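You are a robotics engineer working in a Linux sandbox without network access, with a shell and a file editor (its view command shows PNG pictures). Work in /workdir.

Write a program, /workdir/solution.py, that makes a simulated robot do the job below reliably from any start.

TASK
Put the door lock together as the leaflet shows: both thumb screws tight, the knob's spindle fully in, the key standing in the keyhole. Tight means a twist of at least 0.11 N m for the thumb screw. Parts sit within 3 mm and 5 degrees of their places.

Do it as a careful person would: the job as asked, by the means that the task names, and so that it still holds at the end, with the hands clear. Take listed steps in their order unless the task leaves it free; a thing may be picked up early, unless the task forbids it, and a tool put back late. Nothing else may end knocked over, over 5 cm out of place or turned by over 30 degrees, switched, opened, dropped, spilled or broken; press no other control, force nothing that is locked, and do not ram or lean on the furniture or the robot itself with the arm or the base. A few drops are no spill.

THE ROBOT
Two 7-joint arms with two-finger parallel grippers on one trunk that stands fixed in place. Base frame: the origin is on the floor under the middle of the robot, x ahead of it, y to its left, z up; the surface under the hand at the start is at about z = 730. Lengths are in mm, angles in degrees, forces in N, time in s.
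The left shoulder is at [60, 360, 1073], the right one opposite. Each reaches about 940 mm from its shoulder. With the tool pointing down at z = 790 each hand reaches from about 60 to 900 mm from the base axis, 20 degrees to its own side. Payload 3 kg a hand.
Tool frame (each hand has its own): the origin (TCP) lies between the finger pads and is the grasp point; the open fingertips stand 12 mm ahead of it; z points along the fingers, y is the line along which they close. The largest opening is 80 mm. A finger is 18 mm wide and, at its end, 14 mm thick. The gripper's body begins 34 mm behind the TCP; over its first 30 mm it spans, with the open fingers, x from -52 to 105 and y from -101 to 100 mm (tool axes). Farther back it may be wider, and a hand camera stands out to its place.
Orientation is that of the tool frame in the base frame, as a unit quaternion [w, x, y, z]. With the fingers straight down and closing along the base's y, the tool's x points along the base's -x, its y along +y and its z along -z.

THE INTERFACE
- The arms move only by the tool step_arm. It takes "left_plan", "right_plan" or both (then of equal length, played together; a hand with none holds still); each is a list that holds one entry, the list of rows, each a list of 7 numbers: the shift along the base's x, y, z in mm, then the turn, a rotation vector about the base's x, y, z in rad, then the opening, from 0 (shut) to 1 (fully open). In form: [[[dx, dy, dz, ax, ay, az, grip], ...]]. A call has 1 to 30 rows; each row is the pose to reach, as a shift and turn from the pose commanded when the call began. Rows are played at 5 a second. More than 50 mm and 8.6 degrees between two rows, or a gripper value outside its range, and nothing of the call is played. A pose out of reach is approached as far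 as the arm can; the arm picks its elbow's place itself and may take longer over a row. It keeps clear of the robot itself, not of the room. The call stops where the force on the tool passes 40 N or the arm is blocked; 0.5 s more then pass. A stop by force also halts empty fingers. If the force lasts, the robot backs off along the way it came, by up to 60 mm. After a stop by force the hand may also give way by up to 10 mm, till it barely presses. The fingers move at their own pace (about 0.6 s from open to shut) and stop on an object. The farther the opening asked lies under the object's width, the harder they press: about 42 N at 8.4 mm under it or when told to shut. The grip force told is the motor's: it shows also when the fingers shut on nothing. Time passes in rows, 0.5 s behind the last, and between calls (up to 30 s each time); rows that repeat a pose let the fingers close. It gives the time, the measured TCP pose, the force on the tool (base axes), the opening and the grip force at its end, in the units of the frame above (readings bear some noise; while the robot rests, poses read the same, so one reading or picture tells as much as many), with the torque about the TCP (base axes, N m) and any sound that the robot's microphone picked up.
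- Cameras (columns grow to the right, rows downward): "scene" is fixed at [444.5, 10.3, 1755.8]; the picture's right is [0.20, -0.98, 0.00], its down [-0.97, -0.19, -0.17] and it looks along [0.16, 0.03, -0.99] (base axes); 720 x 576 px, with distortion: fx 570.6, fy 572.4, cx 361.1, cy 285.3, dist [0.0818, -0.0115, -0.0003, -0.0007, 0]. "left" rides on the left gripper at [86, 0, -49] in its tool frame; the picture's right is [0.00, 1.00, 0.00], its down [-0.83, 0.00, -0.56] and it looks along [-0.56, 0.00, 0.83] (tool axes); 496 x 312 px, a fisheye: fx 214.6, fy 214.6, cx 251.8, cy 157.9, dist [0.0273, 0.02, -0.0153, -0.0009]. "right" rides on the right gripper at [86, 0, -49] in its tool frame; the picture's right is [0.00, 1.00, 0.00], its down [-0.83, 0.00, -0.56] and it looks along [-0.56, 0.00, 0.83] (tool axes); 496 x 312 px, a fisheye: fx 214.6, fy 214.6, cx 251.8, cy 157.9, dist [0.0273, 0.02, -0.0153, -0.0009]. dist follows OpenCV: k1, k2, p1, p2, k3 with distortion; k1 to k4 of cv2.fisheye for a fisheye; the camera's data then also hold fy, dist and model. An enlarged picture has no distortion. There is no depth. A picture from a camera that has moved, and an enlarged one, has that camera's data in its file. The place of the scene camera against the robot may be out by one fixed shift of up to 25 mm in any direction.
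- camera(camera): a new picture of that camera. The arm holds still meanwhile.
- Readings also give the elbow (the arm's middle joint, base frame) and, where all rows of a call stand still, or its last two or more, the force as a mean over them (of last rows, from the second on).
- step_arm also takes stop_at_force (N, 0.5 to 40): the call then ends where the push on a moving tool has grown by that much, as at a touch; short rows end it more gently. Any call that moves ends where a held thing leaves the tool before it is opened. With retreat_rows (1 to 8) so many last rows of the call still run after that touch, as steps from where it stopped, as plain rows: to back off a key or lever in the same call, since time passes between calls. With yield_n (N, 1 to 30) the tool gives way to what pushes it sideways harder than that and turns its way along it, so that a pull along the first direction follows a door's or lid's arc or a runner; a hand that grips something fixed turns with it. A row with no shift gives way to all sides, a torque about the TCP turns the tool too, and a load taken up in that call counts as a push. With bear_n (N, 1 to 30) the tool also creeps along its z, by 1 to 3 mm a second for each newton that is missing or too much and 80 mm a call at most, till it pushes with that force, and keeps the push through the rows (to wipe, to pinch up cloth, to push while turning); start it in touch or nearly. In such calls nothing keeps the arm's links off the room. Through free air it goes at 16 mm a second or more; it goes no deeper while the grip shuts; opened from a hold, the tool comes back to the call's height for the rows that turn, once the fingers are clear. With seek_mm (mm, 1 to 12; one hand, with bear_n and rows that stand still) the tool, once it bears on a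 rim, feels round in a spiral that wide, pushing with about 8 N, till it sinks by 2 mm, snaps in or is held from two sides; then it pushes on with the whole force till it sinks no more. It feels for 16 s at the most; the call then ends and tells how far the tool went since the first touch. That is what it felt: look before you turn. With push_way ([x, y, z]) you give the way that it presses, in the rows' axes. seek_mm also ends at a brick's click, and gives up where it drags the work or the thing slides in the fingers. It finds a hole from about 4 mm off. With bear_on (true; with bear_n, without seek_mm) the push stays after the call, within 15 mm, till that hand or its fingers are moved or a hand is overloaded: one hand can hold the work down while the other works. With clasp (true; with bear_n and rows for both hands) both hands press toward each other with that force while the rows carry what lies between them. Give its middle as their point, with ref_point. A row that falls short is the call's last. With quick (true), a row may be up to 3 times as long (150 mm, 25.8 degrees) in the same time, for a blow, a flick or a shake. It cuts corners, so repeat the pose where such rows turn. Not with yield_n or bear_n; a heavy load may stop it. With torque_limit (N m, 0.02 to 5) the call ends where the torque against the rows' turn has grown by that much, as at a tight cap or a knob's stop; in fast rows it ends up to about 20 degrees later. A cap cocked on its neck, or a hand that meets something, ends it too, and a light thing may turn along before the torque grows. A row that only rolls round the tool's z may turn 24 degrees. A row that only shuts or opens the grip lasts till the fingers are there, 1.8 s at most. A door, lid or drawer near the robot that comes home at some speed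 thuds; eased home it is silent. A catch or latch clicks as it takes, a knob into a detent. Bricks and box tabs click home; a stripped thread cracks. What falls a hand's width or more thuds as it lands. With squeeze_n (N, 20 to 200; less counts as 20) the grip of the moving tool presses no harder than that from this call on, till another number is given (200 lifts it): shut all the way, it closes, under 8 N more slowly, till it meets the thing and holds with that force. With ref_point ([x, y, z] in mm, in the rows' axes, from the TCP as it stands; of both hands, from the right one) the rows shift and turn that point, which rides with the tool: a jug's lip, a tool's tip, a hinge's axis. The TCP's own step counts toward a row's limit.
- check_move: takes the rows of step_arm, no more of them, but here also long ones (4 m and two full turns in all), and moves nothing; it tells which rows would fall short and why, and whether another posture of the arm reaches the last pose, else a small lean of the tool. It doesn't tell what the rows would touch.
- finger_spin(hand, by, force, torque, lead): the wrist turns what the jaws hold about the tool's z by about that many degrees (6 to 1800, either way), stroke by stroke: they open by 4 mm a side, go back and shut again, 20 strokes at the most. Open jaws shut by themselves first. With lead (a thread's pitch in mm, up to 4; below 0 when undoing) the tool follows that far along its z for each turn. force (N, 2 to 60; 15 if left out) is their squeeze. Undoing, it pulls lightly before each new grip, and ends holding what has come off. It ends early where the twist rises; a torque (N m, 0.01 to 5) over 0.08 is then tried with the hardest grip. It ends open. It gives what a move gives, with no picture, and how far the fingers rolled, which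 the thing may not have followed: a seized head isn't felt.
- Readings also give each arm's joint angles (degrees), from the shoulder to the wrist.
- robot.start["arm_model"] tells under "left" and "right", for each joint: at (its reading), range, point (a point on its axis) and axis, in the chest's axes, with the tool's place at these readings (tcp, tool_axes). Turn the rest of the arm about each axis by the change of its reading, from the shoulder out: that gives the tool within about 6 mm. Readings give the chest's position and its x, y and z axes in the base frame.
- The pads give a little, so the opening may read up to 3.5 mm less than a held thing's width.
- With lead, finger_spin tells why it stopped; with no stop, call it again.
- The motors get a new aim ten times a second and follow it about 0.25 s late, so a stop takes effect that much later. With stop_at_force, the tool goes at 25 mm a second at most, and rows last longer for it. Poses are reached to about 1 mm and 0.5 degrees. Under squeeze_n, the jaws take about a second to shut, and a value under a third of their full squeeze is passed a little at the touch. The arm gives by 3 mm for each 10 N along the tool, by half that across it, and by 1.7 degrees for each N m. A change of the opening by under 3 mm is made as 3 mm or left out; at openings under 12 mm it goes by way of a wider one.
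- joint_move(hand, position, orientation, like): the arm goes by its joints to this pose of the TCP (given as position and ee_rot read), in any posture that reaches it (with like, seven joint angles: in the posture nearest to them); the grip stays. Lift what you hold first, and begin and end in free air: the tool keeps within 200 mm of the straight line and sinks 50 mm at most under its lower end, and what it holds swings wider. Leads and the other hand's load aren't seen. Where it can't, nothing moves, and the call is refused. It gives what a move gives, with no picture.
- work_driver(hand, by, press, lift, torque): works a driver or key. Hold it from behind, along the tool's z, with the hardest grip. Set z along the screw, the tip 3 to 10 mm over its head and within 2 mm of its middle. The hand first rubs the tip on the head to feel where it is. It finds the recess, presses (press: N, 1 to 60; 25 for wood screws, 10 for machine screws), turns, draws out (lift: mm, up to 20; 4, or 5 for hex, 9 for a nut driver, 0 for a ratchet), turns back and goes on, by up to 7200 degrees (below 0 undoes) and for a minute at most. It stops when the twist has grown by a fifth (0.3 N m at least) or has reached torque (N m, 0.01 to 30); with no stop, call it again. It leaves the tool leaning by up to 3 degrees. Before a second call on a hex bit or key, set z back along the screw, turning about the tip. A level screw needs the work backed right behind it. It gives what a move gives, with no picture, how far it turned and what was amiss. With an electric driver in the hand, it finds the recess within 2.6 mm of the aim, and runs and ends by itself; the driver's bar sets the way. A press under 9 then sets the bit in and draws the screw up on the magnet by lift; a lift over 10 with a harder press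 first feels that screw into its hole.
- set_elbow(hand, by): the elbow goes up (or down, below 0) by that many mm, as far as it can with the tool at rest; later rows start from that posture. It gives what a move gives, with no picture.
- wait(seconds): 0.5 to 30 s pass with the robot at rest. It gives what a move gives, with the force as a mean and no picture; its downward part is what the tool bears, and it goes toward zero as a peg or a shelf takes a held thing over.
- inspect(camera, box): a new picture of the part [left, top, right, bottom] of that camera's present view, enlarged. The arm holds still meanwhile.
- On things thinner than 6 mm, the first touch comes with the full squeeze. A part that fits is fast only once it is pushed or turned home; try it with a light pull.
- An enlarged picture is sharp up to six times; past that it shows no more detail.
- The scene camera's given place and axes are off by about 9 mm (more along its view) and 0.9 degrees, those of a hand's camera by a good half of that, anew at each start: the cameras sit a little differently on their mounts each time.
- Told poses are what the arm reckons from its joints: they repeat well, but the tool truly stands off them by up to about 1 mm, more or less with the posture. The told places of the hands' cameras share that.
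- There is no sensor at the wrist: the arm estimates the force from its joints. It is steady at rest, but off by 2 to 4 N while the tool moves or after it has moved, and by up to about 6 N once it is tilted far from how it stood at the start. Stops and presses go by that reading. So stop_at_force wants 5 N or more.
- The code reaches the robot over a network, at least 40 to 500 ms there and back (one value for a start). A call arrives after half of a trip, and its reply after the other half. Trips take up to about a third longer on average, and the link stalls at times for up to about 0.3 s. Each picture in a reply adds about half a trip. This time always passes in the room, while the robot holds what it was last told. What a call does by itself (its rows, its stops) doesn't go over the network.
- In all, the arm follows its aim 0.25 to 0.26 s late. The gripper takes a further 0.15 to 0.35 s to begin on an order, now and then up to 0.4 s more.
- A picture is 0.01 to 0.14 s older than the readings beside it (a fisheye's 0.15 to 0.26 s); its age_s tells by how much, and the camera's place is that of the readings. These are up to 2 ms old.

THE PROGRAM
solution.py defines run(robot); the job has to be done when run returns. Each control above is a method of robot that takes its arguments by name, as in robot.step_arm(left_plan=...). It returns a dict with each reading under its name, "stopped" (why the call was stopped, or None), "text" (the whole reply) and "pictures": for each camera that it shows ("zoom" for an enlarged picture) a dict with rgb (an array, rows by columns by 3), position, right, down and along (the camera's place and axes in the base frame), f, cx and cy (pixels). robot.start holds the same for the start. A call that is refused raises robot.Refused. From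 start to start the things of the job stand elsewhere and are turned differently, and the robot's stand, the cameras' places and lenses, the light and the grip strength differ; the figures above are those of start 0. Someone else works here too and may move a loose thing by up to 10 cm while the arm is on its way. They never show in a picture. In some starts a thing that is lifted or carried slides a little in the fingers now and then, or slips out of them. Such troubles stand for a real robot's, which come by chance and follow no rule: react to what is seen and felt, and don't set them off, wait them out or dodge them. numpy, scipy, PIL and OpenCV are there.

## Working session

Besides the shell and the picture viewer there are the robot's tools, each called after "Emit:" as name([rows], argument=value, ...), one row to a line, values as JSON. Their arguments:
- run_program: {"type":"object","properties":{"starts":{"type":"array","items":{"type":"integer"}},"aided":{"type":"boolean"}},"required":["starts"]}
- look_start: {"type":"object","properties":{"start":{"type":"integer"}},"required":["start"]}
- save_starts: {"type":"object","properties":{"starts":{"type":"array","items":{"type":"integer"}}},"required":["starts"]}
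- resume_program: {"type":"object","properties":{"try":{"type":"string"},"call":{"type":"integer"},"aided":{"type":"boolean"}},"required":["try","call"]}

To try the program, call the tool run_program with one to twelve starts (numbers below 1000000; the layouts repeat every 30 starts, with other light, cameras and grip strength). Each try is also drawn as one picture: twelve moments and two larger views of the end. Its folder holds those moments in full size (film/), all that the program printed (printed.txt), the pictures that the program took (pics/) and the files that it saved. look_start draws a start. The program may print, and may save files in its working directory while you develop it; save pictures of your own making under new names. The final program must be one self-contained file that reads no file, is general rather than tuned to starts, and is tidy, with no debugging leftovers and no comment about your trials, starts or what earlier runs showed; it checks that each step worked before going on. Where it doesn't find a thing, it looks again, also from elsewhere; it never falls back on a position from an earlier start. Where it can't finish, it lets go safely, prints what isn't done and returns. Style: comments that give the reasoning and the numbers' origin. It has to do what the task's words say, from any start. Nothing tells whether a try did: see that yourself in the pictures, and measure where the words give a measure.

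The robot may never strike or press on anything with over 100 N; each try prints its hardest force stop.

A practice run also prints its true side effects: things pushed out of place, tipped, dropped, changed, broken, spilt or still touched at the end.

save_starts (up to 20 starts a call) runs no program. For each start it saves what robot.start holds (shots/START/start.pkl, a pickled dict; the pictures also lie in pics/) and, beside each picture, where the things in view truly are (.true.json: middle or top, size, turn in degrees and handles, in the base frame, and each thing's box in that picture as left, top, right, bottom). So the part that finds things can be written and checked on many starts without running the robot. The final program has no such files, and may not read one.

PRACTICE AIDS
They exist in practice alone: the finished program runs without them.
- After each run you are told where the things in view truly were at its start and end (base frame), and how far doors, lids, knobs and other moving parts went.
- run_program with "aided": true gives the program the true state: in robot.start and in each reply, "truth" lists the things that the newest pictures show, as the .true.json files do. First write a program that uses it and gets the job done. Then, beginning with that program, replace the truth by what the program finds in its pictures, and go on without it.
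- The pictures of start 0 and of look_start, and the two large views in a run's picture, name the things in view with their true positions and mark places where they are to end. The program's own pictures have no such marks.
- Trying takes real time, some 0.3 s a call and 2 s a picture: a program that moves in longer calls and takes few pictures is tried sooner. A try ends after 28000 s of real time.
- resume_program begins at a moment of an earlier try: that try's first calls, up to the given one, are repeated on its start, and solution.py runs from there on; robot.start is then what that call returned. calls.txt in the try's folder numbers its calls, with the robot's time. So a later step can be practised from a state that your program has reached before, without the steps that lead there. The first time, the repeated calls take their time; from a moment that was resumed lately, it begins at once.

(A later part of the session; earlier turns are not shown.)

```bash
cd /workdir && cat dev/p5_plan.py
```

```text
# ----------------------------------------------------------------------------
# Planning: where the hand has room, and how each part can be taken. Costs only
# rank the ways: 0 is upright and roomy, a lean or a tight gap adds 2 to 7, and
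# setting a part down for a new hold has to save 5 to be worth its risk.
# ----------------------------------------------------------------------------


class Grasp:
    """A tool pose in the part's frame, the width that it closes on, and how much it is disliked."""

    def __init__(self, T, width, cost=0.0):
        self.T, self.width, self.cost, self.leans = T, width, cost, tilt_of(T) < 175


# Leaning gains reach. Over a table, the plug limits it to about 42 degrees, the camera to 27 the other way.
LEANS = 0, 15, 30, 42, -15, -27


def pinches(spots, headings, leans=LEANS):
    """Grasps at spots (x, y, height of the fingertips, width, cost) for headings (degrees, cost)."""
    grasps = []
    for (x, y, tips, width, cost), (heading, extra), lean in itertools.product(spots, headings, leans):
        pad = hand_at((0, 0, 0), heading, lean) @ pose(z=-5)
        height = tips + TIP * math.cos(math.radians(lean)) + 9 * abs(math.sin(math.radians(lean)))
        grasps.append(Grasp(hand_at((x + pad[0, 3], y + pad[1, 3], height), heading, lean), width,
                            cost + extra + (lean != 0) * 3 + abs(lean) / 10))
    return grasps


class Kind:
    """A sort of thing. keys are the points that have to meet their places when it goes in,
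    drops the heights over its seat at which it may be let go, turns the yaws that leave it the same.
    axis is where the upright cylinder stands by which it is held: the pads' grooves pull that straight.
    spans are the stretches that can lie between the pads when it has fallen over: (from, to, width,
    the axis along which they close, or None for any way across). lies tells, for a thing that cannot
    stand on the table, which of its directions may point up there."""

    def __init__(self, name, shape, grasps=(), keys=((0, 0, 0),), drops=(0,), turns=(0,),
                 axis=None, spans=(), lies=None):
        self.name, self.shape, self.keys, self.drops, self.turns = name, shape, np.array(keys, float), drops, turns
        self.axis, self.spans, self.lies = axis, spans, lies
        self.grasps = sorted(grasps, key=lambda grasp: grasp.cost)
        self.skin = shape.skin(4)

    def goes_in_by(self, grasp):
        if self.name == "knob":  # the camera has to see the spindle's end: past the dome, and not edge on
            eye = apply(grasp.T, MOUNT[:3, 3])
            return 0.4 * eye[2] < norm(eye[:2]) < 2.2 * eye[2]
        return not (grasp.leans and self.axis)


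ALONG = (0, 0), (180, 1)  # closing across a long part, best with the camera over its tail
ACROSS = (90, 0), (-90, 0)
AROUND = [(heading, 0) for heading in range(0, 360, 15)]
# The spring's coil has 16 facets, and twists till two face the pads. That shows best if
# a leg (their mean line is at 10 degrees) points at the camera or away from it.
FACETS = [(heading, abs(wrap(heading - 10, 180)) / 30) for heading in np.arange(0, 360, 22.5)]
# The rose is 39 mm from the cover's middle; closing along that line (at 67 degrees) bears the weight best.
BALANCED = [(67 + turn + off, off ** 2 / 100 + extra)
            for turn, extra in ((180, 0), (0, 1)) for off in range(-40, 41, 10)]
KINDS = {kind.name: kind for kind in [
    Kind("case", CASE, pinches([(x, y, 7, 2.8, abs(x) / 20) for x in (0, 20, -20) for y in (-53.6, 53.6)],
                               [(0, 0), (180, 0)]), keys=CASE.points[::40]),
    # In the case only the bolts' noses can be reached; their heads serve for setting them elsewhere.
    Kind("dead bolt", DEAD_BOLT, pinches([(58.5, 0, 2, 27.4, 0), (60, 0, 2, 27.4, 1), (27, 0, 4.5, 27.4, 2),
                                          (-15, 0, 1.2, 20, 9)], ALONG) + pinches([(41.1, 0, 4.5, 37.8, 6)], ACROSS),
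         keys=[(-46, 0, 0), (46, 0, 0)],
         spans=[((23, 0, 7.4), (59, 0, 7.4), 27.4, 1), ((24, 0, 7.4), (58, 0, 7.4), 14.8, 2)]),
    Kind("lever", LEVER, pinches([(47, 0, -1.2, 21.8, 0), (52, 0, -1.2, 21.8, 1), (47, 0, 0.9, 21.8, 6)], ALONG),
         keys=[(0, 0, 0), (46, 0, 0)], drops=(0.5, 2.5), spans=[((37, 0, 1.4), (59, 0, 1.4), 21.8, 1)]),
    Kind("latch bolt", LATCH_BOLT, pinches([(34.5, 0, 1.5, 22, 0), (36, 0, 1.5, 22, 2), (4, 0, 2, 22, 2),
                                            (-40, 7.1, 1.5, 7.6, 5)], ALONG), keys=[(-67, 7, 0), (22, 0, 0)],
         spans=[((1, 0, 6), (30, 0, 6), 22, 1), ((1, 0, 7.2), (24, 0, 7.2), 14.4, 2),
                ((-70, 7.1, 4.3), (-5, 7.1, 4.3), 7.6, 1), ((-70, 7.1, 4.3), (-5, 7.1, 4.3), 8.6, 2)]),
    Kind("follower", FOLLOWER, pinches([(0, 0, 5, 17.8, 0), (0, 0, 9.8, 17.8, 1), (0, 0, 12.3, 17.8, 2)], AROUND),
         keys=[(0, -3, 0), (0, 3, 0)], drops=(0, 1.5), axis=(0, 0), spans=[((0, 0, 0.5), (0, 0, 16.2), 17.8, None)]),
    # On its pin, only the coil's top turn stands over the levers.
    Kind("spring", SPRING, pinches([(0, 0, 5, 12.3, 0), (0, 0, 9.5, 12.3, 1), (0, 0, 12.2, 12.3, 4)], FACETS),
         keys=[(-4, 0, 0), (4, 0, 0)], drops=(0.5, 3, 4.5), axis=(0, 0), spans=[((0, 0, 1), (0, 0, 13), 12.3, None)]),
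    Kind("cover", COVER, pinches([(*HUB, 6.3, 25.2, 0)], BALANCED),
         keys=[(*at, 0) for at in (*BOSSES, PIVOT, SPRING_PIN)], axis=HUB),
    Kind("thumb screw", SCREW, pinches([(0, 0, 11, 16.1, 0)], AROUND, [0]), drops=(0, 1.5, 3), turns=range(0, 360, 30),
         axis=(0, 0), spans=[((0, 0, 11), (0, 0, 18.5), 16.1, None)], lies=np.c_[circle(0.87), np.full(20, 0.5)]),
    Kind("knob", KNOB, [Grasp(hand_at((0, 0, 57), heading, lean) @ pose(z=-3.3), 46.2, (lean != 0) * 3 + abs(lean) / 10)
                        for heading, _ in AROUND for lean in (0, 15, 30, 42, -15, -25, -32, -40)],
         keys=[(-2, 0, 0), (2, 0, 0)], turns=range(0, 360, 90), spans=[((0, 0, 53), (0, 0, 60), 46.2, None)]),
    Kind("key", KEY, pinches([(0, 0, 52.5, 4, 0)], ACROSS), keys=[(0, 0, 0), (0, -8, 5)], drops=(0, 2, 4, 8),
         spans=[((0, 0, 22), (0, 0, 34), 6, None)], lies=[(1, 0, 0), (-1, 0, 0)]),
    Kind("lever holder", LEVER_HOLDER), Kind("cover holder", COVER_HOLDER), Kind("screw holder", SCREW_HOLDER),
    Kind("leaflet", LEAFLET), Kind("workplace", WORKPLACE), Kind("something", SOMETHING)]}
LOOSE = "dead bolt", "latch bolt", "follower", "spring", "cover", "knob"  # parts that may be set aside
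ROUND, ALL_TURNS = ("follower", "spring"), range(0, 360, 60)  # parts whose yaw only their arm or legs tell


def offers_bow(grasp):
    """Whether a hand that has the key by its shank leaves room for the other at the bow:
    it has to come from a flat side, and not from above, with its camera toward the tip."""
    return grasp.T[2, 3] < 38 and grasp.T[2, 0] < -0.8 and grasp.T[2, 2] > -0.15 and abs(grasp.T[0, 2]) > 0.8


class Thing:
    """Something on the table, and where it is thought to be."""

    def __init__(self, name, T):
        self.name, self.kind, self.shape, self.T = name, KINDS[name], KINDS[name].shape, T
        self.seat = None  # its pose in the case's frame, once it is in
        self.cell = 0.5 if self.shape.radius < 100 else 2.0
        self.mapped, self.first, self.maps = None, None, {}

    @property
    def middle(self):
        return apply(self.T, self.shape.middle)

    @property
    def points(self):
        return apply(self.T, self.kind.skin)

    def depth(self, points, margin):
        """How far the points would have to rise to pass over this thing grown sideways by margin."""
        if self.mapped is not self.T and (self.mapped is None or gap(self.mapped, self.T, self.kind.skin) > 0.2):
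            self.first, heights, _ = self.shape.relief(self.T, self.cell, border=22)
            self.mapped, self.maps = self.T, {0: heights}
        if margin not in self.maps:
            disc = cv2.getStructuringElement(cv2.MORPH_ELLIPSE, (2 * math.ceil(margin / self.cell) + 1,) * 2)
            self.maps[margin] = cv2.dilate(self.maps[0], disc)
        heights = self.maps[margin]
        i, j = (np.rint(points[:, :2] / self.cell).astype(int) - self.first).T
        over = (i >= 0) & (j >= 0) & (i < heights.shape[1]) & (j < heights.shape[0])
        return (heights[j[over], i[over]] - points[over, 2]).max(initial=-1e3)


class Move:
    """One arm takes a thing by a grasp, opened to opening, and lets go of it at goal (drop mm above it)."""

    def __init__(self, cost, arm, grasp, opening, goal=None, drop=0):
        self.cost, self.arm, self.grasp, self.opening, self.goal, self.drop = cost, arm, grasp, opening, goal, drop


class Bench:
    """The table and what is known to be on it."""

    def __init__(self, arms, table):
        self.arms, self.table, self.things = arms, table, []
        self.outline = None  # of the table top
        self.reserved = None  # room in which nothing is to be set down
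        self.unrest, self.dice = 0, np.random.default_rng(1)

    def whim(self):
        """A random cost, so that a way which has failed twice is not chosen again and again."""
        return self.unrest * self.dice.random()

    def all(self, name):
        return [thing for thing in self.things if thing.name == name]

    def near(self, points, within, skip=()):
        low, high = points[:, :2].min(0), points[:, :2].max(0)
        return [thing for thing in self.things if thing not in skip and
                norm(thing.middle[:2] - np.clip(thing.middle[:2], low, high)) < thing.shape.radius + within]

    def depth(self, points, margin, skip=()):
        """How far the points would have to rise to clear the table and, by margin, all things but skip."""
        return max([self.table - points[:, 2].min()] +
                   [thing.depth(points, margin) for thing in self.near(points, margin, skip)])

    def inset(self, points):
        """How far the points lie inside the table's edge."""
        hull = cv2.convexHull(np.float32(points[:, :2]))[:, 0]
        return min(cv2.pointPolygonTest(self.outline, (float(x), float(y)), True) for x, y in hull)

    def room(self, T, width, skip, gaps):
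        """(cost, opening) for a hand that comes straight down to T around skip, or None if there is no room.
        gaps are the spaces beside each pad to try; tight ones go with small margins and cost more."""
        if tilt_of(T) < 94:
            return None
        body = apply(T, HAND_POINTS)
        for cost, side, margin in zip((0, 1.5, 4), gaps, (4, 2, 1)):
            if (self.depth(apply(T, finger_points(width + 2 * side)), margin, skip) < -0.75
                    and self.depth(body, 2 + 3 * margin, skip) < -1 - margin):
                return cost, width + 2 * side
        return None

    def strain(self, arm, T):
        """The cost of working near the end of the reach; infinite beyond it, or where a leaning wrist has no room."""
        spare = min(arm.spare(T), arm.spare(raised(T, 40)))
        if spare < 1 or (tilt_of(T) < 155 and self.depth(arm.wrist(T), 10) > -12):
            return math.inf
        return max(0.0, 15 - spare) / 2

    def usable(self, thing):
        """The grasps whose fingers meet the thing, as it lies, at the meant faces only."""
        return [grasp for grasp in thing.kind.grasps if tilt_of(thing.T @ grasp.T) >= 130 and thing.depth(
            apply(thing.T @ grasp.T, np.r_[finger_points(grasp.width + 2.6), HAND_POINTS]), 0) < 0]

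    def improvised(self, thing):
        """Grasps for a thing that lies anyhow: from above around one of its spans, as deep as the fingers get."""
        grasps, axes = [], thing.T[:3, :3]
        level = np.cross(axes[:, 2], [1e-6, 0, 1])
        around = circle(1, n=16) @ [level, np.cross(axes[:, 2], level)] / norm(level)
        for rank, (a, b, width, across) in enumerate(thing.kind.spans):
            span, length = apply(thing.T, np.linspace(a, b, 20)), norm(np.subtract(b, a))
            # The pads reach from -6 to 12 mm, and have to pass a round thing's axis by 2 mm.
            lines, front = (around, 10) if across is None else ((axes[:, across], -axes[:, across]), 12.5)
            # With the closing line over 27 degrees off level, the palm's end would be under the fingertips.
            lines = [line for line in lines if abs(line[2]) < 0.46]
            fingers = np.r_[finger_points(width + 2.6), finger_points(width + 4)]
            for (x, y, z), lean, shift in itertools.product(lines, LEANS, np.linspace(-1, 1, 7) * (length / 2 + 5)):
                T = (pose(*span.mean(0), math.degrees(math.atan2(-x, y)), 0, math.degrees(math.asin(z)))
                     @ pose(shift, pitch=180 + lean) @ pose(z=-3))
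                tips, body = apply(T, fingers), apply(T, HAND_POINTS)
                T = raised(T, max(0, thing.depth(np.r_[tips, body], 0) + 0.3,
                                  self.depth(tips, 1, [thing]) + 0.8, self.depth(body, 5, [thing]) + 2.1))
                aside, off, ahead = apply(inv(T), span).T
                held = length * np.mean((np.abs(aside) < 9) & (np.abs(off) < 2) & (ahead > -6) & (ahead < front))
                if held > 3.5:
                    cost = 4 + 2 * rank + abs(lean) / 20 + 8 * max(0, 1 - held / min(length, 12))
                    grasps.append(Grasp(inv(thing.T) @ T, width, cost))
        return grasps

    def snatches(self, thing):
        """The last resort: any level pinch whose pads meet the thing opposite each other
        (within 22 degrees of the closing line, which friction holds with ease)."""
        grasps, points = [], apply(thing.T, thing.shape.skin(1))
        for heading, lean in itertools.product(range(0, 360, 15), (0, 25, -25)):
            frame = hand_at(thing.middle, yaw_of(thing.T) + heading, lean)
            local = apply(inv(frame), points)
            asides = np.arange(local[:, 0].min() - 5, local[:, 0].max() + 6, 4)
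            for aside, deep in itertools.product(asides, (2, 3.5, 5, 8, 12)):
                slab = local[np.abs(local[:, 0] - aside) < 9]
                tips = slab[:, 2].min() + deep
                slab = slab[slab[:, 2] < tips]
                low, high = slab[:, 1].min(), slab[:, 1].max()
                # Where the pads touch, leaving out their outermost millimetre, from which a thing would slip.
                slab = slab[(np.abs(slab[:, 0] - aside) < 8) & (slab[:, 2] < tips - 1)]
                one, other = (slab[np.abs(slab[:, 1] - side) < 0.3][:, ::2] for side in (low, high))
                if 2 < high - low < 70 and len(one) and len(other):
                    skew = cdist(one, other).min() / (high - low)
                    T = frame @ pose(aside, (low + high) / 2, tips - TIP)
                    if skew < 0.4 and thing.depth(apply(T, np.r_[finger_points(high - low + 2.6), HAND_POINTS]), 0) < 0:
                        grasps.append(Grasp(inv(thing.T) @ T, high - low, 12 + 10 * skew + abs(aside) / 5 - deep / 3))
        return grasps

    def takes(self, thing):
        """Ways to take a thing where it lies, the best first."""
        moves = []
        for grasps in (self.usable, self.improvised, self.snatches):
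            for grasp in grasps(thing):
                strains = [math.inf if arm.load else self.strain(arm, thing.T @ grasp.T) for arm in self.arms]
                room = min(strains) < math.inf and self.room(thing.T @ grasp.T, grasp.width, [thing], (4.5, 3, 2))
                if room:
                    moves += [Move(grasp.cost + room[0] + strain + self.whim(), arm, grasp, room[1])
                              for arm, strain in zip(self.arms, strains) if strain < math.inf]
            if moves and (tilt_of(thing.T) < 8 or grasps != self.usable):
                break
        return sorted(moves, key=lambda move: move.cost)

    def release(self, arm, thing, grasp, goal, drops, gone=()):
        """(cost, drop) of letting go of thing at goal, or None."""
        options = []
        for drop in drops:
            T = raised(goal, drop) @ grasp.T
            strain = self.strain(arm, T)
            room = strain < math.inf and self.room(T, grasp.width, [thing, *gone], (1.5, 1.2, 1))
            if room:
                options.append((strain + room[0] + 0.6 * drop, drop))
        return min(options, default=None)

    def cheapest(self, thing, takes, goals, drops, gone=()):
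        """The best Move that ends at one of the goals, or None."""
        best = None
        for take in takes:
            for goal in goals:
                if best and take.cost >= best.cost:
                    return best
                release = self.release(take.arm, thing, take.grasp, goal, drops, gone)
                if release and (not best or take.cost + release[0] < best.cost):
                    best = Move(take.cost + release[0], take.arm, take.grasp, take.opening, goal, release[1])
        return best

    def free_places(self, thing, rest, around):
        """Poses of thing, lying as rest says, with 12 mm of bare table about it; those near around first."""
        lying = pose(*-apply(rest, thing.shape.middle)[:2]) @ rest
        low, high = self.outline.reshape(-1, 2).min(0), self.outline.reshape(-1, 2).max(0)
        spots = np.mgrid[low[0]:high[0]:30, low[1]:high[1]:30].reshape(2, -1).T
        for x, y in spots[np.argsort(np.linalg.norm(spots - around[:2], axis=1))]:
            centre = np.array([[x, y, self.table + 1]])
            if self.inset(centre) > 25 and self.depth(centre, 20, [thing]) < 0 and min(
                    norm((centre[0] - arm.shoulder)[:2]) for arm in self.arms) < 830:
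                for yaw in range(0, 360, 45):
                    T = pose(x, y, self.table, yaw) @ lying
                    points = apply(raised(T, 1), thing.kind.skin)
                    shadow = points * [1, 1, 0] + [0, 0, self.table + 1]
                    if (self.inset(points) > 15 and self.depth(shadow, 12, [thing]) < 0 and not self.covers(thing, T)
                            and not (self.reserved and self.reserved.depth(shadow, 0) > 0)):
                        yield T

    def covers(self, thing, T, others=None):
        """Whether the outline of thing at T goes around the middle of another."""
        hull = cv2.convexHull(np.float32(apply(T, thing.kind.skin)[:, :2]))
        return any(cv2.pointPolygonTest(hull, tuple(map(float, other.middle[:2])), False) > 0
                   for other in others or self.things if other is not thing)

    def detour(self, thing, takes, around, onward=lambda T: 0, rest=np.eye(4)):
        """The best Move to a free place on the table. onward(T) tells the cost of going on from there."""
        best, found = None, 0
        for T in itertools.islice(self.free_places(thing, rest, around), 400):
            later = onward(T) + norm(T[:2, 3] - around[:2]) / 100 + self.whim()
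            if later < (best.cost if best else math.inf):
                move = self.cheapest(thing, takes[:16], [T], (0.5, 2.5))
                if move and (not best or move.cost + later < best.cost):
                    best, move.cost = move, move.cost + later
            found += best is not None
            if found > 40:
                break
        return best

    def clearing(self, thing):
        """A spot near by that has free table all around it and lies well within an arm's reach."""
        spots = np.mgrid[500:900:20, -500:500:20].reshape(2, -1).T
        free = cdist(spots, np.vstack([other.points[::3, :2] for other in self.things if other is not thing])).min(1)
        free = np.minimum(free, [1.5 * self.inset(spot[None]) for spot in spots])
        far = cdist(spots, [arm.shoulder[:2] for arm in self.arms]).min(1)
        way = np.linalg.norm(spots - thing.middle[:2], axis=1)
        return spots[np.argmin(np.maximum(130 - free, 0) + np.maximum(far - 620, 0) / 2 + way / 15)]

    def righting(self, thing, takes, ups=None):
        """The Move that turns a thing as far toward its proper lie (one of ups pointing up) as the hand's room
        over the table allows. Let go there, it tips the rest of the way, or into a lie that is nearer to it."""
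        ups = next(np.array(given) for given in (ups, thing.kind.lies, [(0, 0, 1)]) if given is not None)
        lean, roll = np.radians(np.mgrid[-60:85:3, -60:61:4].reshape(2, -1))
        skyward = np.c_[np.sin(lean) * np.cos(roll), np.sin(roll), -np.cos(lean) * np.cos(roll)]  # in the tool frame
        body, options = (HAND_POINTS @ skyward.T).min(0), []
        for take in takes:
            lowest = (apply(inv(take.grasp.T), thing.shape.points) @ skyward.T).min(0)
            fingers = (finger_points(take.grasp.width + 3)[::2] @ skyward.T).min(0)
            own = skyward @ take.grasp.T[:3, :3].T
            miss = np.degrees(np.arccos(np.clip((own @ ups.T).max(1), -1, 1))) + 4 * skyward[:, 2]
            miss[(fingers < lowest) | (body < lowest + 3) | (skyward[:, 2] > -0.1)] = np.inf
            options.append((miss.min() + take.cost, take, own[miss.argmin()]))
        around = self.clearing(thing)
        moves = (self.detour(thing, [take], around, rest=thing.shape.resting(up))
                 for _, take, up in sorted(options, key=lambda option: option[0])[:6])
        return next((move for move in moves if move), None)

    def route(self, thing, seats):
        """(move, whether it ends at one of the seats): the way there, or else to a place for a better hold."""
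        kind, takes = thing.kind, self.takes(thing)
        if kind.lies is not None:
            direct = self.cheapest(thing, takes, seats, kind.drops)
            offer = next((take for take in takes if thing.name == "key" and offers_bow(take.grasp)), None)
            return direct or offer or self.righting(thing, takes), bool(direct)
        grasps = [grasp for grasp in kind.grasps if kind.goes_in_by(grasp)]
        direct = self.cheapest(thing, [take for take in takes if kind.goes_in_by(take.grasp)], seats, kind.drops)
        if direct and direct.cost < 9:
            return direct, True
        endings = []
        for grasp, arm in itertools.product(grasps, self.arms):
            ending = len(endings) < 24 and self.cheapest(thing, [Move(grasp.cost, arm, grasp, 0)], seats, kind.drops)
            endings += [ending] if ending else []
        endings.sort(key=lambda ending: ending.cost)

        def onward(T):
            least = math.inf
            for ending in endings:
                cost = ending.cost + self.strain(ending.arm, T @ ending.grasp.T)
                room = cost < least and self.room(T @ ending.grasp.T, ending.grasp.width, [thing], (4.5, 3, 2))
                least = min(least, cost + room[0]) if room else least
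            return least

        if not endings or not takes:
            return direct, True
        detour = tilt_of(thing.T) < 80 and self.detour(thing, takes, (thing.middle + seats[0][:3, 3]) / 2, onward)
        if direct and not (detour and detour.cost - takes[0].cost + 5 < direct.cost):
            return direct, True
        return detour or self.righting(thing, takes), False

    def workplace(self, case):
        """(pose, loose things in the way) for the case: in both arms' reach, with room for the hand about it."""
        floor = cloud(12, (-80, 104, -59, 66, 1), (-80, 104, -59, 66, 1.1))  # the case, and fingers at the noses
        grips = np.array([(*at, 30) for at in (*BOSSES, HUB, KEYHOLE, (87, -13), (87, 34))])
        others = [thing for thing in self.things if thing is not case and thing.seat is None]
        # The palm passes 48 mm over the table and reaches 116 mm from the TCP.
        tall = [(thing, thing.points[thing.points[:, 2] > self.table + 48][::3, :2]) for thing in others]
        places = [case.T] + [pose(x, y, self.table, yaw) for x in range(540, 740, 12)
                             for y in range(-180, 181, 15) for yaw in range(0, 360, 30)]
        ranked = []
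        for T in places:
            # At the table's height an upright hand gets 798 mm from its shoulder (see Arm.spare).
            spare = 798 - cdist(apply(T, grips)[:, :2], [arm.shoulder[:2] for arm in self.arms]).max()
            if spare > 0:
                carrying = 0 if T is case.T else 4 + norm(T[:2, 3] - case.T[:2, 3]) / 100
                ranked.append((max(0, 30 - spare) / 3 + carrying, T))
        best, takes = (math.inf, None, []), self.takes(case)[:10]
        for cost, T in sorted(ranked, key=lambda entry: entry[0]):
            if cost >= best[0]:
                break
            cost += max(0, 20 - self.inset(apply(T, floor * [0.95, 0.9, 1]))) ** 2 / 20
            apart = {thing: cdist(apply(T, grips)[:, :2], top).min(1) for thing, top in tall if len(top)}
            cramped = {thing: max(0, 135 - distances.min()) / 4 if distances[:2].min() > 112 else math.inf
                       for thing, distances in apart.items()}
            cost += sum(value for thing, value in cramped.items() if thing.name != "knob")
            if cost < best[0]:
                blocking = [thing for thing in self.near(apply(T, floor), 10, [case])
                            if thing in others and thing.depth(apply(T, floor), 8) > 0]
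                blocking += [thing for thing, value in cramped.items() if thing.name == "knob" and value > 3]
                cost += sum(8 if thing.name in LOOSE else math.inf for thing in set(blocking))
                if cost < best[0] and (T is case.T or self.cheapest(case, takes, [T], [0], blocking)):
                    best = cost, T, list(dict.fromkeys(blocking))
        return best[1:]
```

```bash
cd /workdir && cat dev/p6_find.py
```

```text
# ----------------------------------------------------------------------------
# Getting about, and finding things on the table.
# ----------------------------------------------------------------------------

SURE = 0.42  # the least support that is trusted: chance gives about 0.25, a thing in plain view 0.6 and more
LEVEL = (2, 2, 0.7, 0.3, 0.3, 2)  # how far off a level thing may be where a chart puts it
ASKEW = (3, 3, 5, 6, 6, 2.5)  # and one that may lean on another
# The knob on its side rests on its dome and on the spindle's end.
KNOB_LYING = pose(z=23.1, pitch=70.5) @ pose(z=-57)
# How things usually lie: (pose over the table, how far off that may be). The cover may lean on its holder.
FLAT = [(pose(), LEVEL)]
USUAL = {"cover": [(pose(z=12), ASKEW), *FLAT], "knob": [*FLAT, (KNOB_LYING, ASKEW)]}
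# The holders' places for their parts.
SLOTS = {"screw holder": [("thumb screw", pose(-75, 0, 27)), ("thumb screw", pose(-30, 0, 27)),
                          ("key", pose(15, 0, 6))],
         "lever holder": [("lever", pose(x, -30.3, 20, 90)) for x in (-55, 0, 55)]}
AREA = 480, 1000, -680, 680  # the part of the room that the hands reach


def tumbled(kind):
    """The ways in which a fallen thing comes to rest: low, on a face of its hull that lies under its middle."""
    hull, middle, downs = ConvexHull(kind.shape.points), kind.skin.mean(0), [np.array([0, 0, -1])]
    depths = -(hull.equations @ np.r_[middle, 1])
    for k in np.argsort(depths):
        down = hull.equations[k, :3]
        if depths[k] < 2.5 * depths.min() and (hull.equations @ np.r_[middle + depths[k] * down, 1]).max() < 0.3:
            if len(kind.turns) > 1:
                down = np.array([math.hypot(*down[:2]), 0, down[2]])
            if max(down @ other for other in downs) < 0.88:
                downs.append(down)
                yield kind.shape.resting(-down)


def fill(chart, points, margin, value):
    """Allows or forbids the chart's cells within margin of the points' hull."""
    mask = np.zeros(chart.allowed.shape, np.uint8)
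    hull = cv2.convexHull(np.int32(np.rint((points[:, :2] - chart.origin) / chart.CELL)))
    cv2.fillConvexPoly(mask, hull, 1)
    if margin:
        cv2.polylines(mask, [hull], True, int(margin > 0), 2 * round(abs(margin) / chart.CELL))
    chart.allowed[mask > 0] = value


def patches(chart, look, thinnest):
    """The outlines of the chart's patches of one look, without those under so many cells wide; the largest first."""
    mask = np.uint8(cv2.blur(np.float32(look), (5, 5)) > 70)
    mask = cv2.morphologyEx(mask, cv2.MORPH_OPEN, np.ones((thinnest,) * 2))
    mask = cv2.morphologyEx(mask, cv2.MORPH_CLOSE, np.ones((3, 3)))
    lines = cv2.findContours(mask, cv2.RETR_EXTERNAL, cv2.CHAIN_APPROX_SIMPLE)[0]
    return sorted((np.float32(line * chart.CELL + chart.origin) for line in lines), key=cv2.contourArea, reverse=True)


def table_outline(chart):
    """The hull of the large patches of wood."""
    wood = patches(chart, chart.level(2)[-2], 9)
    return cv2.convexHull(np.vstack([line for line in wood if cv2.contourArea(line) > 0.3 * cv2.contourArea(wood[0])]))


def find_leaflet(chart, outline):
    """The leaflet stands at the back and faces the robot: its foot is the near side of the paper
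    that reaches the far end of the table's outline. If there is none, it stands beyond that."""
    chart.allowed[:] = False
    fill(chart, np.r_[outline[:, 0], outline[:, 0] + (40, 0)], 0, True)
    far = outline[..., 0].max()
    paper = [line for line in patches(chart, chart.level(2)[-1] * chart.allowed, 2) if line[..., 0].max() > far - 30]
    if not paper or cv2.contourArea(paper[0]) < 300:
        return pose(far, 0, chart.table)
    hull = cv2.approxPolyDP(cv2.convexHull(paper[0]), 3, True)[:, 0]
    foot = max(zip(hull, np.roll(hull, -1, 0)), key=lambda side: side[0][1] - side[1][1])
    corner, other = sorted(foot, key=lambda end: end[0])
    run = (other - corner) / norm(other - corner)
    return pose(*(corner + 210 * run), chart.table, wrap(math.degrees(math.atan2(run[1], run[0])) - 90, 180))


def mounting_from(arm, pads, cases, table):
    """The camera's mounting, and the case's pose, that explain these (view, fit) pairs best.
    The fingers, whose place in the tool is known, fix its shift; the case, which has to
    stay where it is when seen from all sides, fixes its turn."""
    old, case = arm.mounting, cases[0][1].T if cases else np.eye(4)
    # No fit is taken for better than the arm's own reckoning: 0.15 mm between postures.
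    sights = [(view, fit, frame, np.linalg.cholesky(np.linalg.inv(
        np.linalg.inv(fit.information + 1e-3 * np.eye(6)) + np.diag(np.repeat(floor, 3) ** 2))).T)
        for group, frame, floor in ((pads, MOUNT, (0.05, 0.03)), (cases, pose(*apply(case, CASE.middle)), (0.15, 0.05)))
        for view, fit in group]

    def lying(x):
        return pose(*case[:2, 3], table) @ nudge(x[6:]) @ pose(yaw=yaw_of(case))

    def misfit(x):
        rows = [x / [4, 4, 7, 0.35, 0.35, 0.35, 50, 50, 2, 0.15, 0.15, 20]]
        for view, fit, frame, root in sights:
            seen = view.told @ old @ inv(view.told @ nudge(x[:6])) @ (np.eye(4) if frame is MOUNT else lying(x))
            rows.append(root @ twist(inv(frame) @ seen @ inv(fit.T) @ frame))
        return np.concatenate(rows)

    x = least_squares(misfit, np.r_[twist(old), np.zeros(6)], loss="soft_l1").x
    return nudge(x[:6]), lying(x)


class Motion:
    """Moves one hand at a time over what stands on the table."""

    def __init__(self, robot):
        self.robot = robot
        self.arms = [Arm(robot, "left"), Arm(robot, "right")]
        self.bench = Bench(self.arms, 730.0)  # the table's stated height, till the calibration measures it

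    def park(self, arm):
        """Out of the other arm's way and out of its pictures."""
        goal = hand_at((470, arm.side * 480, 1060), -arm.side * 60)
        if gap(arm.T, goal, FINGER_POINTS) > 10:
            self.travel(arm, goal)
            if arm.winding() > 60:
                arm.unwind()

    def use(self, arm):
        """Gives this arm the table to itself, in a posture that leaves its joints room."""
        for other in self.arms:
            if not other.load and (other is not arm or arm.winding() > 150):
                self.park(other)

    def travel(self, arm, goal, opening=None):
        """Up, across and down to goal, 18 mm over what is known: that also clears any flat-lying part
        that has been moved. A load follows the ground at that height, so that it would not fall far."""
        points, way = arm.outline(), [arm.T, *arm.between(arm.T, goal, 15)]
        heights = np.array([T[2, 3] + self.bench.depth(np.r_[apply(T, points), arm.wrist(T)], 20, [arm.load]) + 18
                            for T in way])
        arm.opening = opening or arm.opening
        if not arm.load:
            start, end = (arm.within_reach(raised(T, max(0, heights.max() - T[2, 3]))) for T in (arm.T, goal))
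            return arm.reach(start, end, goal)
        heights[[0, -1]] = np.maximum(heights[[0, -1]], (arm.T[2, 3], goal[2, 3]))
        steps = np.arange(len(way))
        heights = (heights - 10 * np.abs(steps[:, None] - steps)).max(1)
        way = [arm.within_reach(raised(T, height - T[2, 3])) for T, height in zip(way, heights)]
        arm.follow(arm.line(way[0], step=30) + way[1:-1:2] + [way[-1], *arm.between(way[-1], goal, 30), goal])


class Sight(Motion):
    """Finds out where things are."""

    def __init__(self, robot):
        super().__init__(robot)
        self.case = None

    def occluders(self, points, skip):
        """What may hide these points of skip: the things about them, and fingers that hold it."""
        holding = [arm for arm in self.arms if skip and arm.load is skip]
        return ([(other.shape, other.T) for other in self.bench.near(points, 90, [skip])] +
                [(FINGER_SHADE, arm.T @ T) for arm in holding for T in finger_poses(arm.width)])

    def locate(self, thing, views, spread, tries=2):
        """Measures a thing anew; tells whether the views showed it."""
        others = self.occluders(thing.points, thing)
        fit = measure(thing.shape, thing.T, views, spread, others, tries=tries)
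        if thing.name in ROUND:
            fit = best_yaw(thing.shape, fit, views, others)
        if fit.support > SURE:
            self.settle(thing, fit.T)
        return fit.support > SURE

    def lock(self):
        """What shows of the lock: the case, till the cover is on."""
        return next((cover for cover in self.bench.all("cover") if cover.seat is not None), self.case)

    def settle(self, thing, T):
        """Notes a thing's pose. What has been put together moves as one."""
        thing.T = T
        if thing is self.lock():
            self.case.T = T if thing is self.case else T @ inv(thing.seat)
            for part in self.bench.things:
                if part.seat is not None:
                    part.T = self.case.T @ part.seat

    def stands(self, arm, point, headings, distance, oblique):
        """For each heading (from the way that the arm points) a free pose whose camera has the point before it."""
        azimuth = arm.roll(pose(*point) @ DOWN)[1]
        # (lean, where in the picture, how far): from straight above, then more and more from the side.
        ways = [(23, -0.2, 1), (34, 0, 1), (0, -0.2, 1), (0, 0.1, 1.15), (-18, 0.1, 1.3), (-25, 0.1, 1.7)]
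        for heading in headings:
            for lean, row, far in ways[2:3] * oblique + ways:
                T = hand_at((0, 0, 0), azimuth + heading, lean)
                T = pose(*(point - apply(T @ MOUNT, far * distance * np.array([0, row, 1])))) @ T
                # 100 mm over the table is above the key, the tallest part.
                if (arm.spare(T) > 5 and T[2, 3] > self.bench.table + 100
                        and self.bench.depth(apply(T, arm.outline()), 25) < -15):
                    yield T
                    break

    def nearer_arm(self, point):
        return min(self.arms, key=lambda arm: norm(point - arm.shoulder))

    def close_views(self, points, count=1, distance=200, arm=None, widest=0.7, oblique=False):
        """Pictures of these points from count sides."""
        middle = (points.min(0) + points.max(0)) / 2
        arm, views = arm or self.nearer_arm(middle), []
        self.use(arm)
        headings = -arm.side * np.array([0, 180, 90, -90, 135, 45])
        for T in itertools.islice(self.stands(arm, middle, headings, distance, oblique), count):
            self.travel(arm, T, OPEN)
            views += arm.look(points, widest)
        return views

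    def survey(self, arm, x):
        """The arm's half of the table from two stands 400 mm above it, the camera looking straight down."""
        self.use(arm)
        views, T = [], hand_at((0, 0, 0), 180, 34.2)
        for y in (420, 140):
            eye = np.array([x, arm.side * y, self.bench.table + 400])
            self.travel(arm, pose(*(eye - apply(T, MOUNT[:3, 3]))) @ T, OPEN)
            views += [arm.window(np.array(middle), 0.33) for middle in itertools.product((-0.3, 0.3), (-0.5, 0.1))]
        arm.wood = np.median(np.vstack([colour(view.tone[::8, ::8]).reshape(-1, 3) for view in views]), 0)
        return views

    def see_fingers(self, arm):
        """A first calibration of the camera on the hand's own fingers; gives the views and their fits."""
        self.travel(arm, hand_at((600, arm.side * 430, 1000), 0))
        shots = []
        for width in (20, 50, 80):
            arm.open_to(width)
            view = arm.own_view(arm.look(apply(arm.T, np.r_[finger_points(width + 8), [(15, 0, -36)]]), 2)[0])
            view.blockers = []
            solids = [placed(T, solid) for T in finger_poses(arm.width) for solid in FINGER]
            shots.append((view, Shape(grey=[*solids, PALM_SOLID])))
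        # A camera is off by some 3 mm across its view and 6 mm along it; these starts cover four times that.
        arm.mounting, (view, shape) = np.eye(4), shots[0]
        rough = [measure(shape, MOUNT @ pose(*shift) @ inv(MOUNT), [view], (3, 3, 5, 0.3, 0.3, 0.3), frame=MOUNT)
                 for shift in itertools.product((-9, 0, 9), (-9, 0, 9), (-16, 0, 16))]
        arm.mounting = mounting_from(arm, [(view, max(rough, key=lambda fit: fit.evidence))], [], 0)[0]
        for spread in ((2, 2, 3, 0.3, 0.3, 0.3), (1, 1, 1.5, 0.3, 0.3, 0.3)):
            pads = [(view, measure(shape, np.eye(4), [view], spread, frame=MOUNT)) for view, shape in shots]
            arm.mounting = mounting_from(arm, pads, [], 0)[0]
        return shots

    def calibrate(self, arm, shots):
        """Completes the camera's calibration on the case, seen from three sides."""
        views = self.close_views(self.case.points, 3, 215, arm)
        for spread in ((3, 3, 2, 0.5, 0.5, 1.5), (0.8, 0.8, 0.8, 0.4, 0.4, 0.5)):
            pads = [(view, measure(shape, np.eye(4), [view], (1, 1, 1.5, 0.3, 0.3, 0.3), frame=MOUNT))
                    for view, shape in shots]
            cases = [(view, measure(CASE, self.case.T, [view], spread, tries=3)) for view in views]
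            cases = [(view, fit) for view, fit in cases if fit.support > SURE]
            if not cases:
                return False
            arm.mounting, self.case.T = mounting_from(arm, pads, cases, self.bench.table)
        return len(cases) > 1

    def open_chart(self, views):
        chart = Chart(views, self.bench.table, AREA)
        self.mask(chart)
        return chart

    def mask(self, chart, skip=None, only=None):
        """Allows the parts of the table that no known thing (but skip; of those named in only) takes up."""
        chart.allowed[:] = False
        fill(chart, self.bench.outline[:, 0], 4, True)
        for thing in self.bench.things:
            if thing is not skip and (only is None or thing.name in only):
                fill(chart, thing.points, 0, False)

    def sightings(self, chart, name, count):
        """(score, pose, spread) of the likeliest places of a thing, the best first. The score adds
        the match in the chart to the share of its edges that the pictures themselves show."""
        shape, found = KINDS[name].shape, []
        for rest, spread in USUAL.get(name, FLAT):
            turns = 0, 1 if name == "knob" and spread is LEVEL else 360  # upright, the knob is round from above
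            for match, T in chart.candidates(shape, rest, count, 3 if spread is ASKEW else 1, turns):
                others = self.occluders(apply(T, shape.points), None)
                fit = measure(shape, T, chart.views, spread, others)
                if spread is ASKEW:
                    fit = measure(shape, fit.T, chart.views, np.multiply(spread, 0.4), others)
                found.append((match + fit.support, fit.T, spread))
        return sorted(found, key=lambda entry: -entry[0])

    def confirm(self, name, sightings, thing=None, sides=1):
        """The pose of that sighting which a close look bears out best, or None."""
        shape, best = KINDS[name].shape, Fit(None, SURE + 0.12, None, 0)
        for _, T, spread in [entry for entry in sightings if entry[0] > 0.65][:4]:
            if best.support < 0.68:
                points = apply(T, shape.points)
                views = self.close_views(np.r_[points - 12, points + 12], sides)
                others = self.occluders(points, thing)
                fit = measure(shape, T, views, np.multiply(spread, 0.7), others, tries=3)
                if spread is ASKEW:
                    fit = measure(shape, fit.T, views, np.multiply(spread, 0.3), others)
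                if name in ROUND:
                    fit = best_yaw(shape, fit, views, others, ALL_TURNS)
                best = max(best, fit, key=lambda entry: entry.support)
        return best.T

    def add(self, name, T):
        self.bench.things.append(Thing(name, T))
        return self.bench.things[-1]

    def find_holder(self, chart, name):
        """Wood on wood shows poorly, so a holder is searched for together with the parts that it carries."""
        shape = joined([(KINDS[name].shape, pose()), *((KINDS[part].shape, slot) for part, slot in SLOTS[name])])
        match, T = chart.candidates(shape, pose(), 1)[0]
        if match < 0.52:  # the holder matches by about 0.7; grain, or the leaflet's foot, by up to 0.5
            raise Trouble(f"the {name} does not show")
        T = measure(shape, T, chart.views, (2, 2, 0.3, 0.1, 0.1, 1)).T
        self.add(name, T)
        for part, slot in SLOTS[name]:
            self.add(part, T @ slot)

    def find_cover_holder(self, chart):
        """It may lie mostly under the cover. What the cover hides then speaks neither for nor against a place."""
        cover = self.bench.all("cover")[0]
        chart.allowed[:] = False
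        fill(chart, cover.points, 8, True)
        hidden = chart.allowed.copy()
        self.mask(chart)
        for maps in (chart.level(height) for height in range(2, 20, 4)):
            maps[:, hidden] = maps[:, chart.allowed].mean(1)[:, None]
        self.mask(chart, cover)
        # Only the holder can keep all of the cover off the table.
        if cover.points[:, 2].min() > self.bench.table + 12:
            chart.allowed[:] = False
            fill(chart, cover.middle[None], 60, True)
        fits = [measure(COVER_HOLDER, T, chart.views, LEVEL, self.occluders(apply(T, COVER_HOLDER.points), None))
                for _, T in chart.candidates(COVER_HOLDER, pose(), 12)]
        self.add("cover holder", max(fits, key=lambda fit: (fit.support - 0.2) * math.sqrt(fit.count)).T)

    def find_case(self, views):
        """Finds the table's edge and the leaflet; gives the likely poses of the case, the best first."""
        chart = Chart(views, self.bench.table, AREA)
        self.bench.things, self.bench.outline = [], table_outline(chart)
        self.add("leaflet", find_leaflet(chart, self.bench.outline))
        # Till the cameras are calibrated, their pictures do not agree; so each is searched alone.
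        found = [entry for arm in self.arms for entry in self.sightings(
            self.open_chart([view for view in views if view.arm is arm]), "case", 2)]
        return [T for _, T, _ in sorted(found, key=lambda entry: -entry[0])]

    def find_parts(self, views):
        """All things but the case, the large and plain ones first, so that they are not taken for small ones."""
        chart = self.open_chart(views)
        score, T, _ = self.sightings(chart, "cover", 3)[0]
        if score < 0.85:  # the cover scores about 1.3; any other place up to 0.75
            raise Trouble("the cover does not show")
        self.add("cover", T)
        for name in SLOTS:
            self.mask(chart)
            self.find_holder(chart, name)
        for name in ("knob", "dead bolt", "latch bolt", "follower", "spring"):
            # A bolt may lie half under the cover.
            self.mask(chart, self.bench.all("cover")[0] if "bolt" in name else None)
            T = self.confirm(name, self.sightings(chart, name, 5))
            if T is not None:
                self.add(name, T)
        self.find_cover_holder(chart)

    def overview(self, point):
        """A chart's worth of pictures of the 170 mm around point, from two sides."""
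        ring = np.c_[circle(170, *point[:2]), np.full(20, self.bench.table)]
        area = np.c_[np.mgrid[-3:4, -3:4].reshape(2, -1).T * 55 + point[:2], np.full(49, self.bench.table)]
        views = self.close_views(np.r_[ring, area], 2, 330, widest=0.36)
        return views, (point[0] - 180, point[0] + 180, point[1] - 180, point[1] + 180)

    def is_twin(self, name, T, thing):
        """Whether what shows at T is another part of that kind: two cannot lie nearer than about their thickness."""
        shape = KINDS[name].shape
        return any(norm(apply(T, shape.middle) - other.middle) < 0.7 * np.ptp(shape.points, axis=0).min()
                   for other in self.bench.all(name) if other is not thing)

    def spots(self, chart, name, thing):
        """Poses at the few different places where the chart shows the thing best, in any lie and at any
        height up to the screw holder's. Places on the other parts, and far from the last one, come later."""
        kind, found, chosen = KINDS[name], [], []
        self.mask(chart, only=["leaflet"])
        rests = [pose(), *(tumbled(kind) if kind.spans else [])]
        known = [other for other in self.bench.things if other not in (thing, self.case)
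                 and (other.name == name or (other.kind.grasps and other.seat is None))]
        for rest, height in itertools.product(rests, (0, 9, 22, 36)):
            for match, T in chart.candidates(kind.shape, raised(rest, height), 4, 2):
                middle = apply(T, kind.shape.middle)
                taken = any(other.depth(middle[None] * [1, 1, 0], 5) > 0 for other in known)
                found.append((match - 0.25 * taken - (norm(middle - thing.middle) / 1500 if thing else 0), middle, T))
        for _, middle, T in sorted(found, key=lambda entry: -entry[0]):
            if len(chosen) < 3 and all(norm((middle - other)[:2]) > 25 for other in chosen):
                chosen.append(middle)
                yield T

    def examine(self, name, T, thing):
        """The best fit of a thing that lies about at T, in whatever way, from three sides."""
        shape, bench = KINDS[name].shape, self.bench
        middle, extent = apply(T, shape.middle), shape.radius + 22
        around = np.array([(x, y, bench.table + z) for x, y in circle(extent, *middle[:2], 8) for z in (0, 35)])
        views = self.close_views(around, 3, max(200, 2.2 * extent), oblique=True)
        others = self.occluders(around, thing)

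        def merit(fit):
            points = apply(fit.T, KINDS[name].skin)
            if points[:, 2].min() < bench.table - 3 or self.is_twin(name, fit.T, thing):
                return -1
            # A pose that is mostly hidden has so few edges left that they may fit by chance.
            if fit.count < 0.35 * sum(len(view.samples(shape, fit.T)[0]) for view in views):
                return -1
            return fit.evidence * (1 if bench.depth(points, 3, [thing]) > -3 else 0.8)  # things do not hover

        if not views:
            return Fit(T, 0, None, 0)
        fits = [measure(shape, start, views, (2, 2, 2, 6, 6, 6), others)
                for start in [T, *(any_poses(shape, views, middle, bench.table, others, 24) if name != "case" else [])]]
        for keep, spread in ((10, (1.5, 1.5, 1.5, 5, 5, 5)), (5, (1, 1, 1, 3, 3, 3))):
            fits = [max(fit, measure(shape, fit.T, views, spread, others), key=merit)
                    for fit in sorted(fits, key=merit)[-keep:]]
        if name in ROUND:
            fits += [best_yaw(shape, fit, views, others, ALL_TURNS) for fit in fits]
        best = max(fits, key=merit)
        if merit(best) <= 0:
            return Fit(T, 0, None, 0)
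        # Views from far-apart postures disagree by up to a millimetre, so each is judged after a shift of its own.
        alone = [measure(shape, best.T, [view], (0.4, 0.4, 0.4, 0.2, 0.2, 0.2), others) for view in views]
        support = sum(fit.support * fit.count for fit in alone) / (sum(fit.count for fit in alone) + 1)
        return Fit(best.T, support, None, best.count)

    def search(self, name, thing=None):
        """Looks for a thing that was not found, or has been moved or dropped: at and near its last
        place, then all over the table from other stands than at first. Gives its pose, or None."""
        def guesses(near):
            rests = near and self.bench.depth(thing.points, 1, [thing]) > -3
            if rests:
                yield thing.T
            views, area = self.overview(thing.middle) if near else (
                [view for arm in self.arms for view in self.survey(arm, 700)], AREA)
            yield from self.spots(Chart(views, self.bench.table, area), name, thing)
            if near and not rests:
                yield thing.T

        best = Fit(None, SURE + 0.08, None, 0)
        for near in (True, False) if thing else (False,):
            for T in guesses(near):
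                fit = self.examine(name, T, thing)
                best = fit if fit.support > SURE + 0.08 and fit.evidence > best.evidence else best
                if best.support > 0.6:
                    break
            if best.T is not None:
                return best.T
        return None

    def find_again(self, thing):
        """Makes sure of a thing's pose after trouble. The lock is heavy, and mostly still where it was."""
        T = self.confirm(thing.name, [(1, thing.T, LEVEL)], thing, 2) if thing is self.lock() else None
        T = self.search(thing.name, thing) if T is None else T
        if T is None:
            raise Stuck(f"the {thing.name} cannot be found")
        # An upright key stands in a keyhole, which hides the bit; and the bow is the same from both sides.
        if thing.name == "key" and tilt_of(T) < 15 and abs(wrap(yaw_of(T) - yaw_of(thing.T))) > 90:
            T = T @ pose(yaw=180)
        self.settle(thing, T)
```

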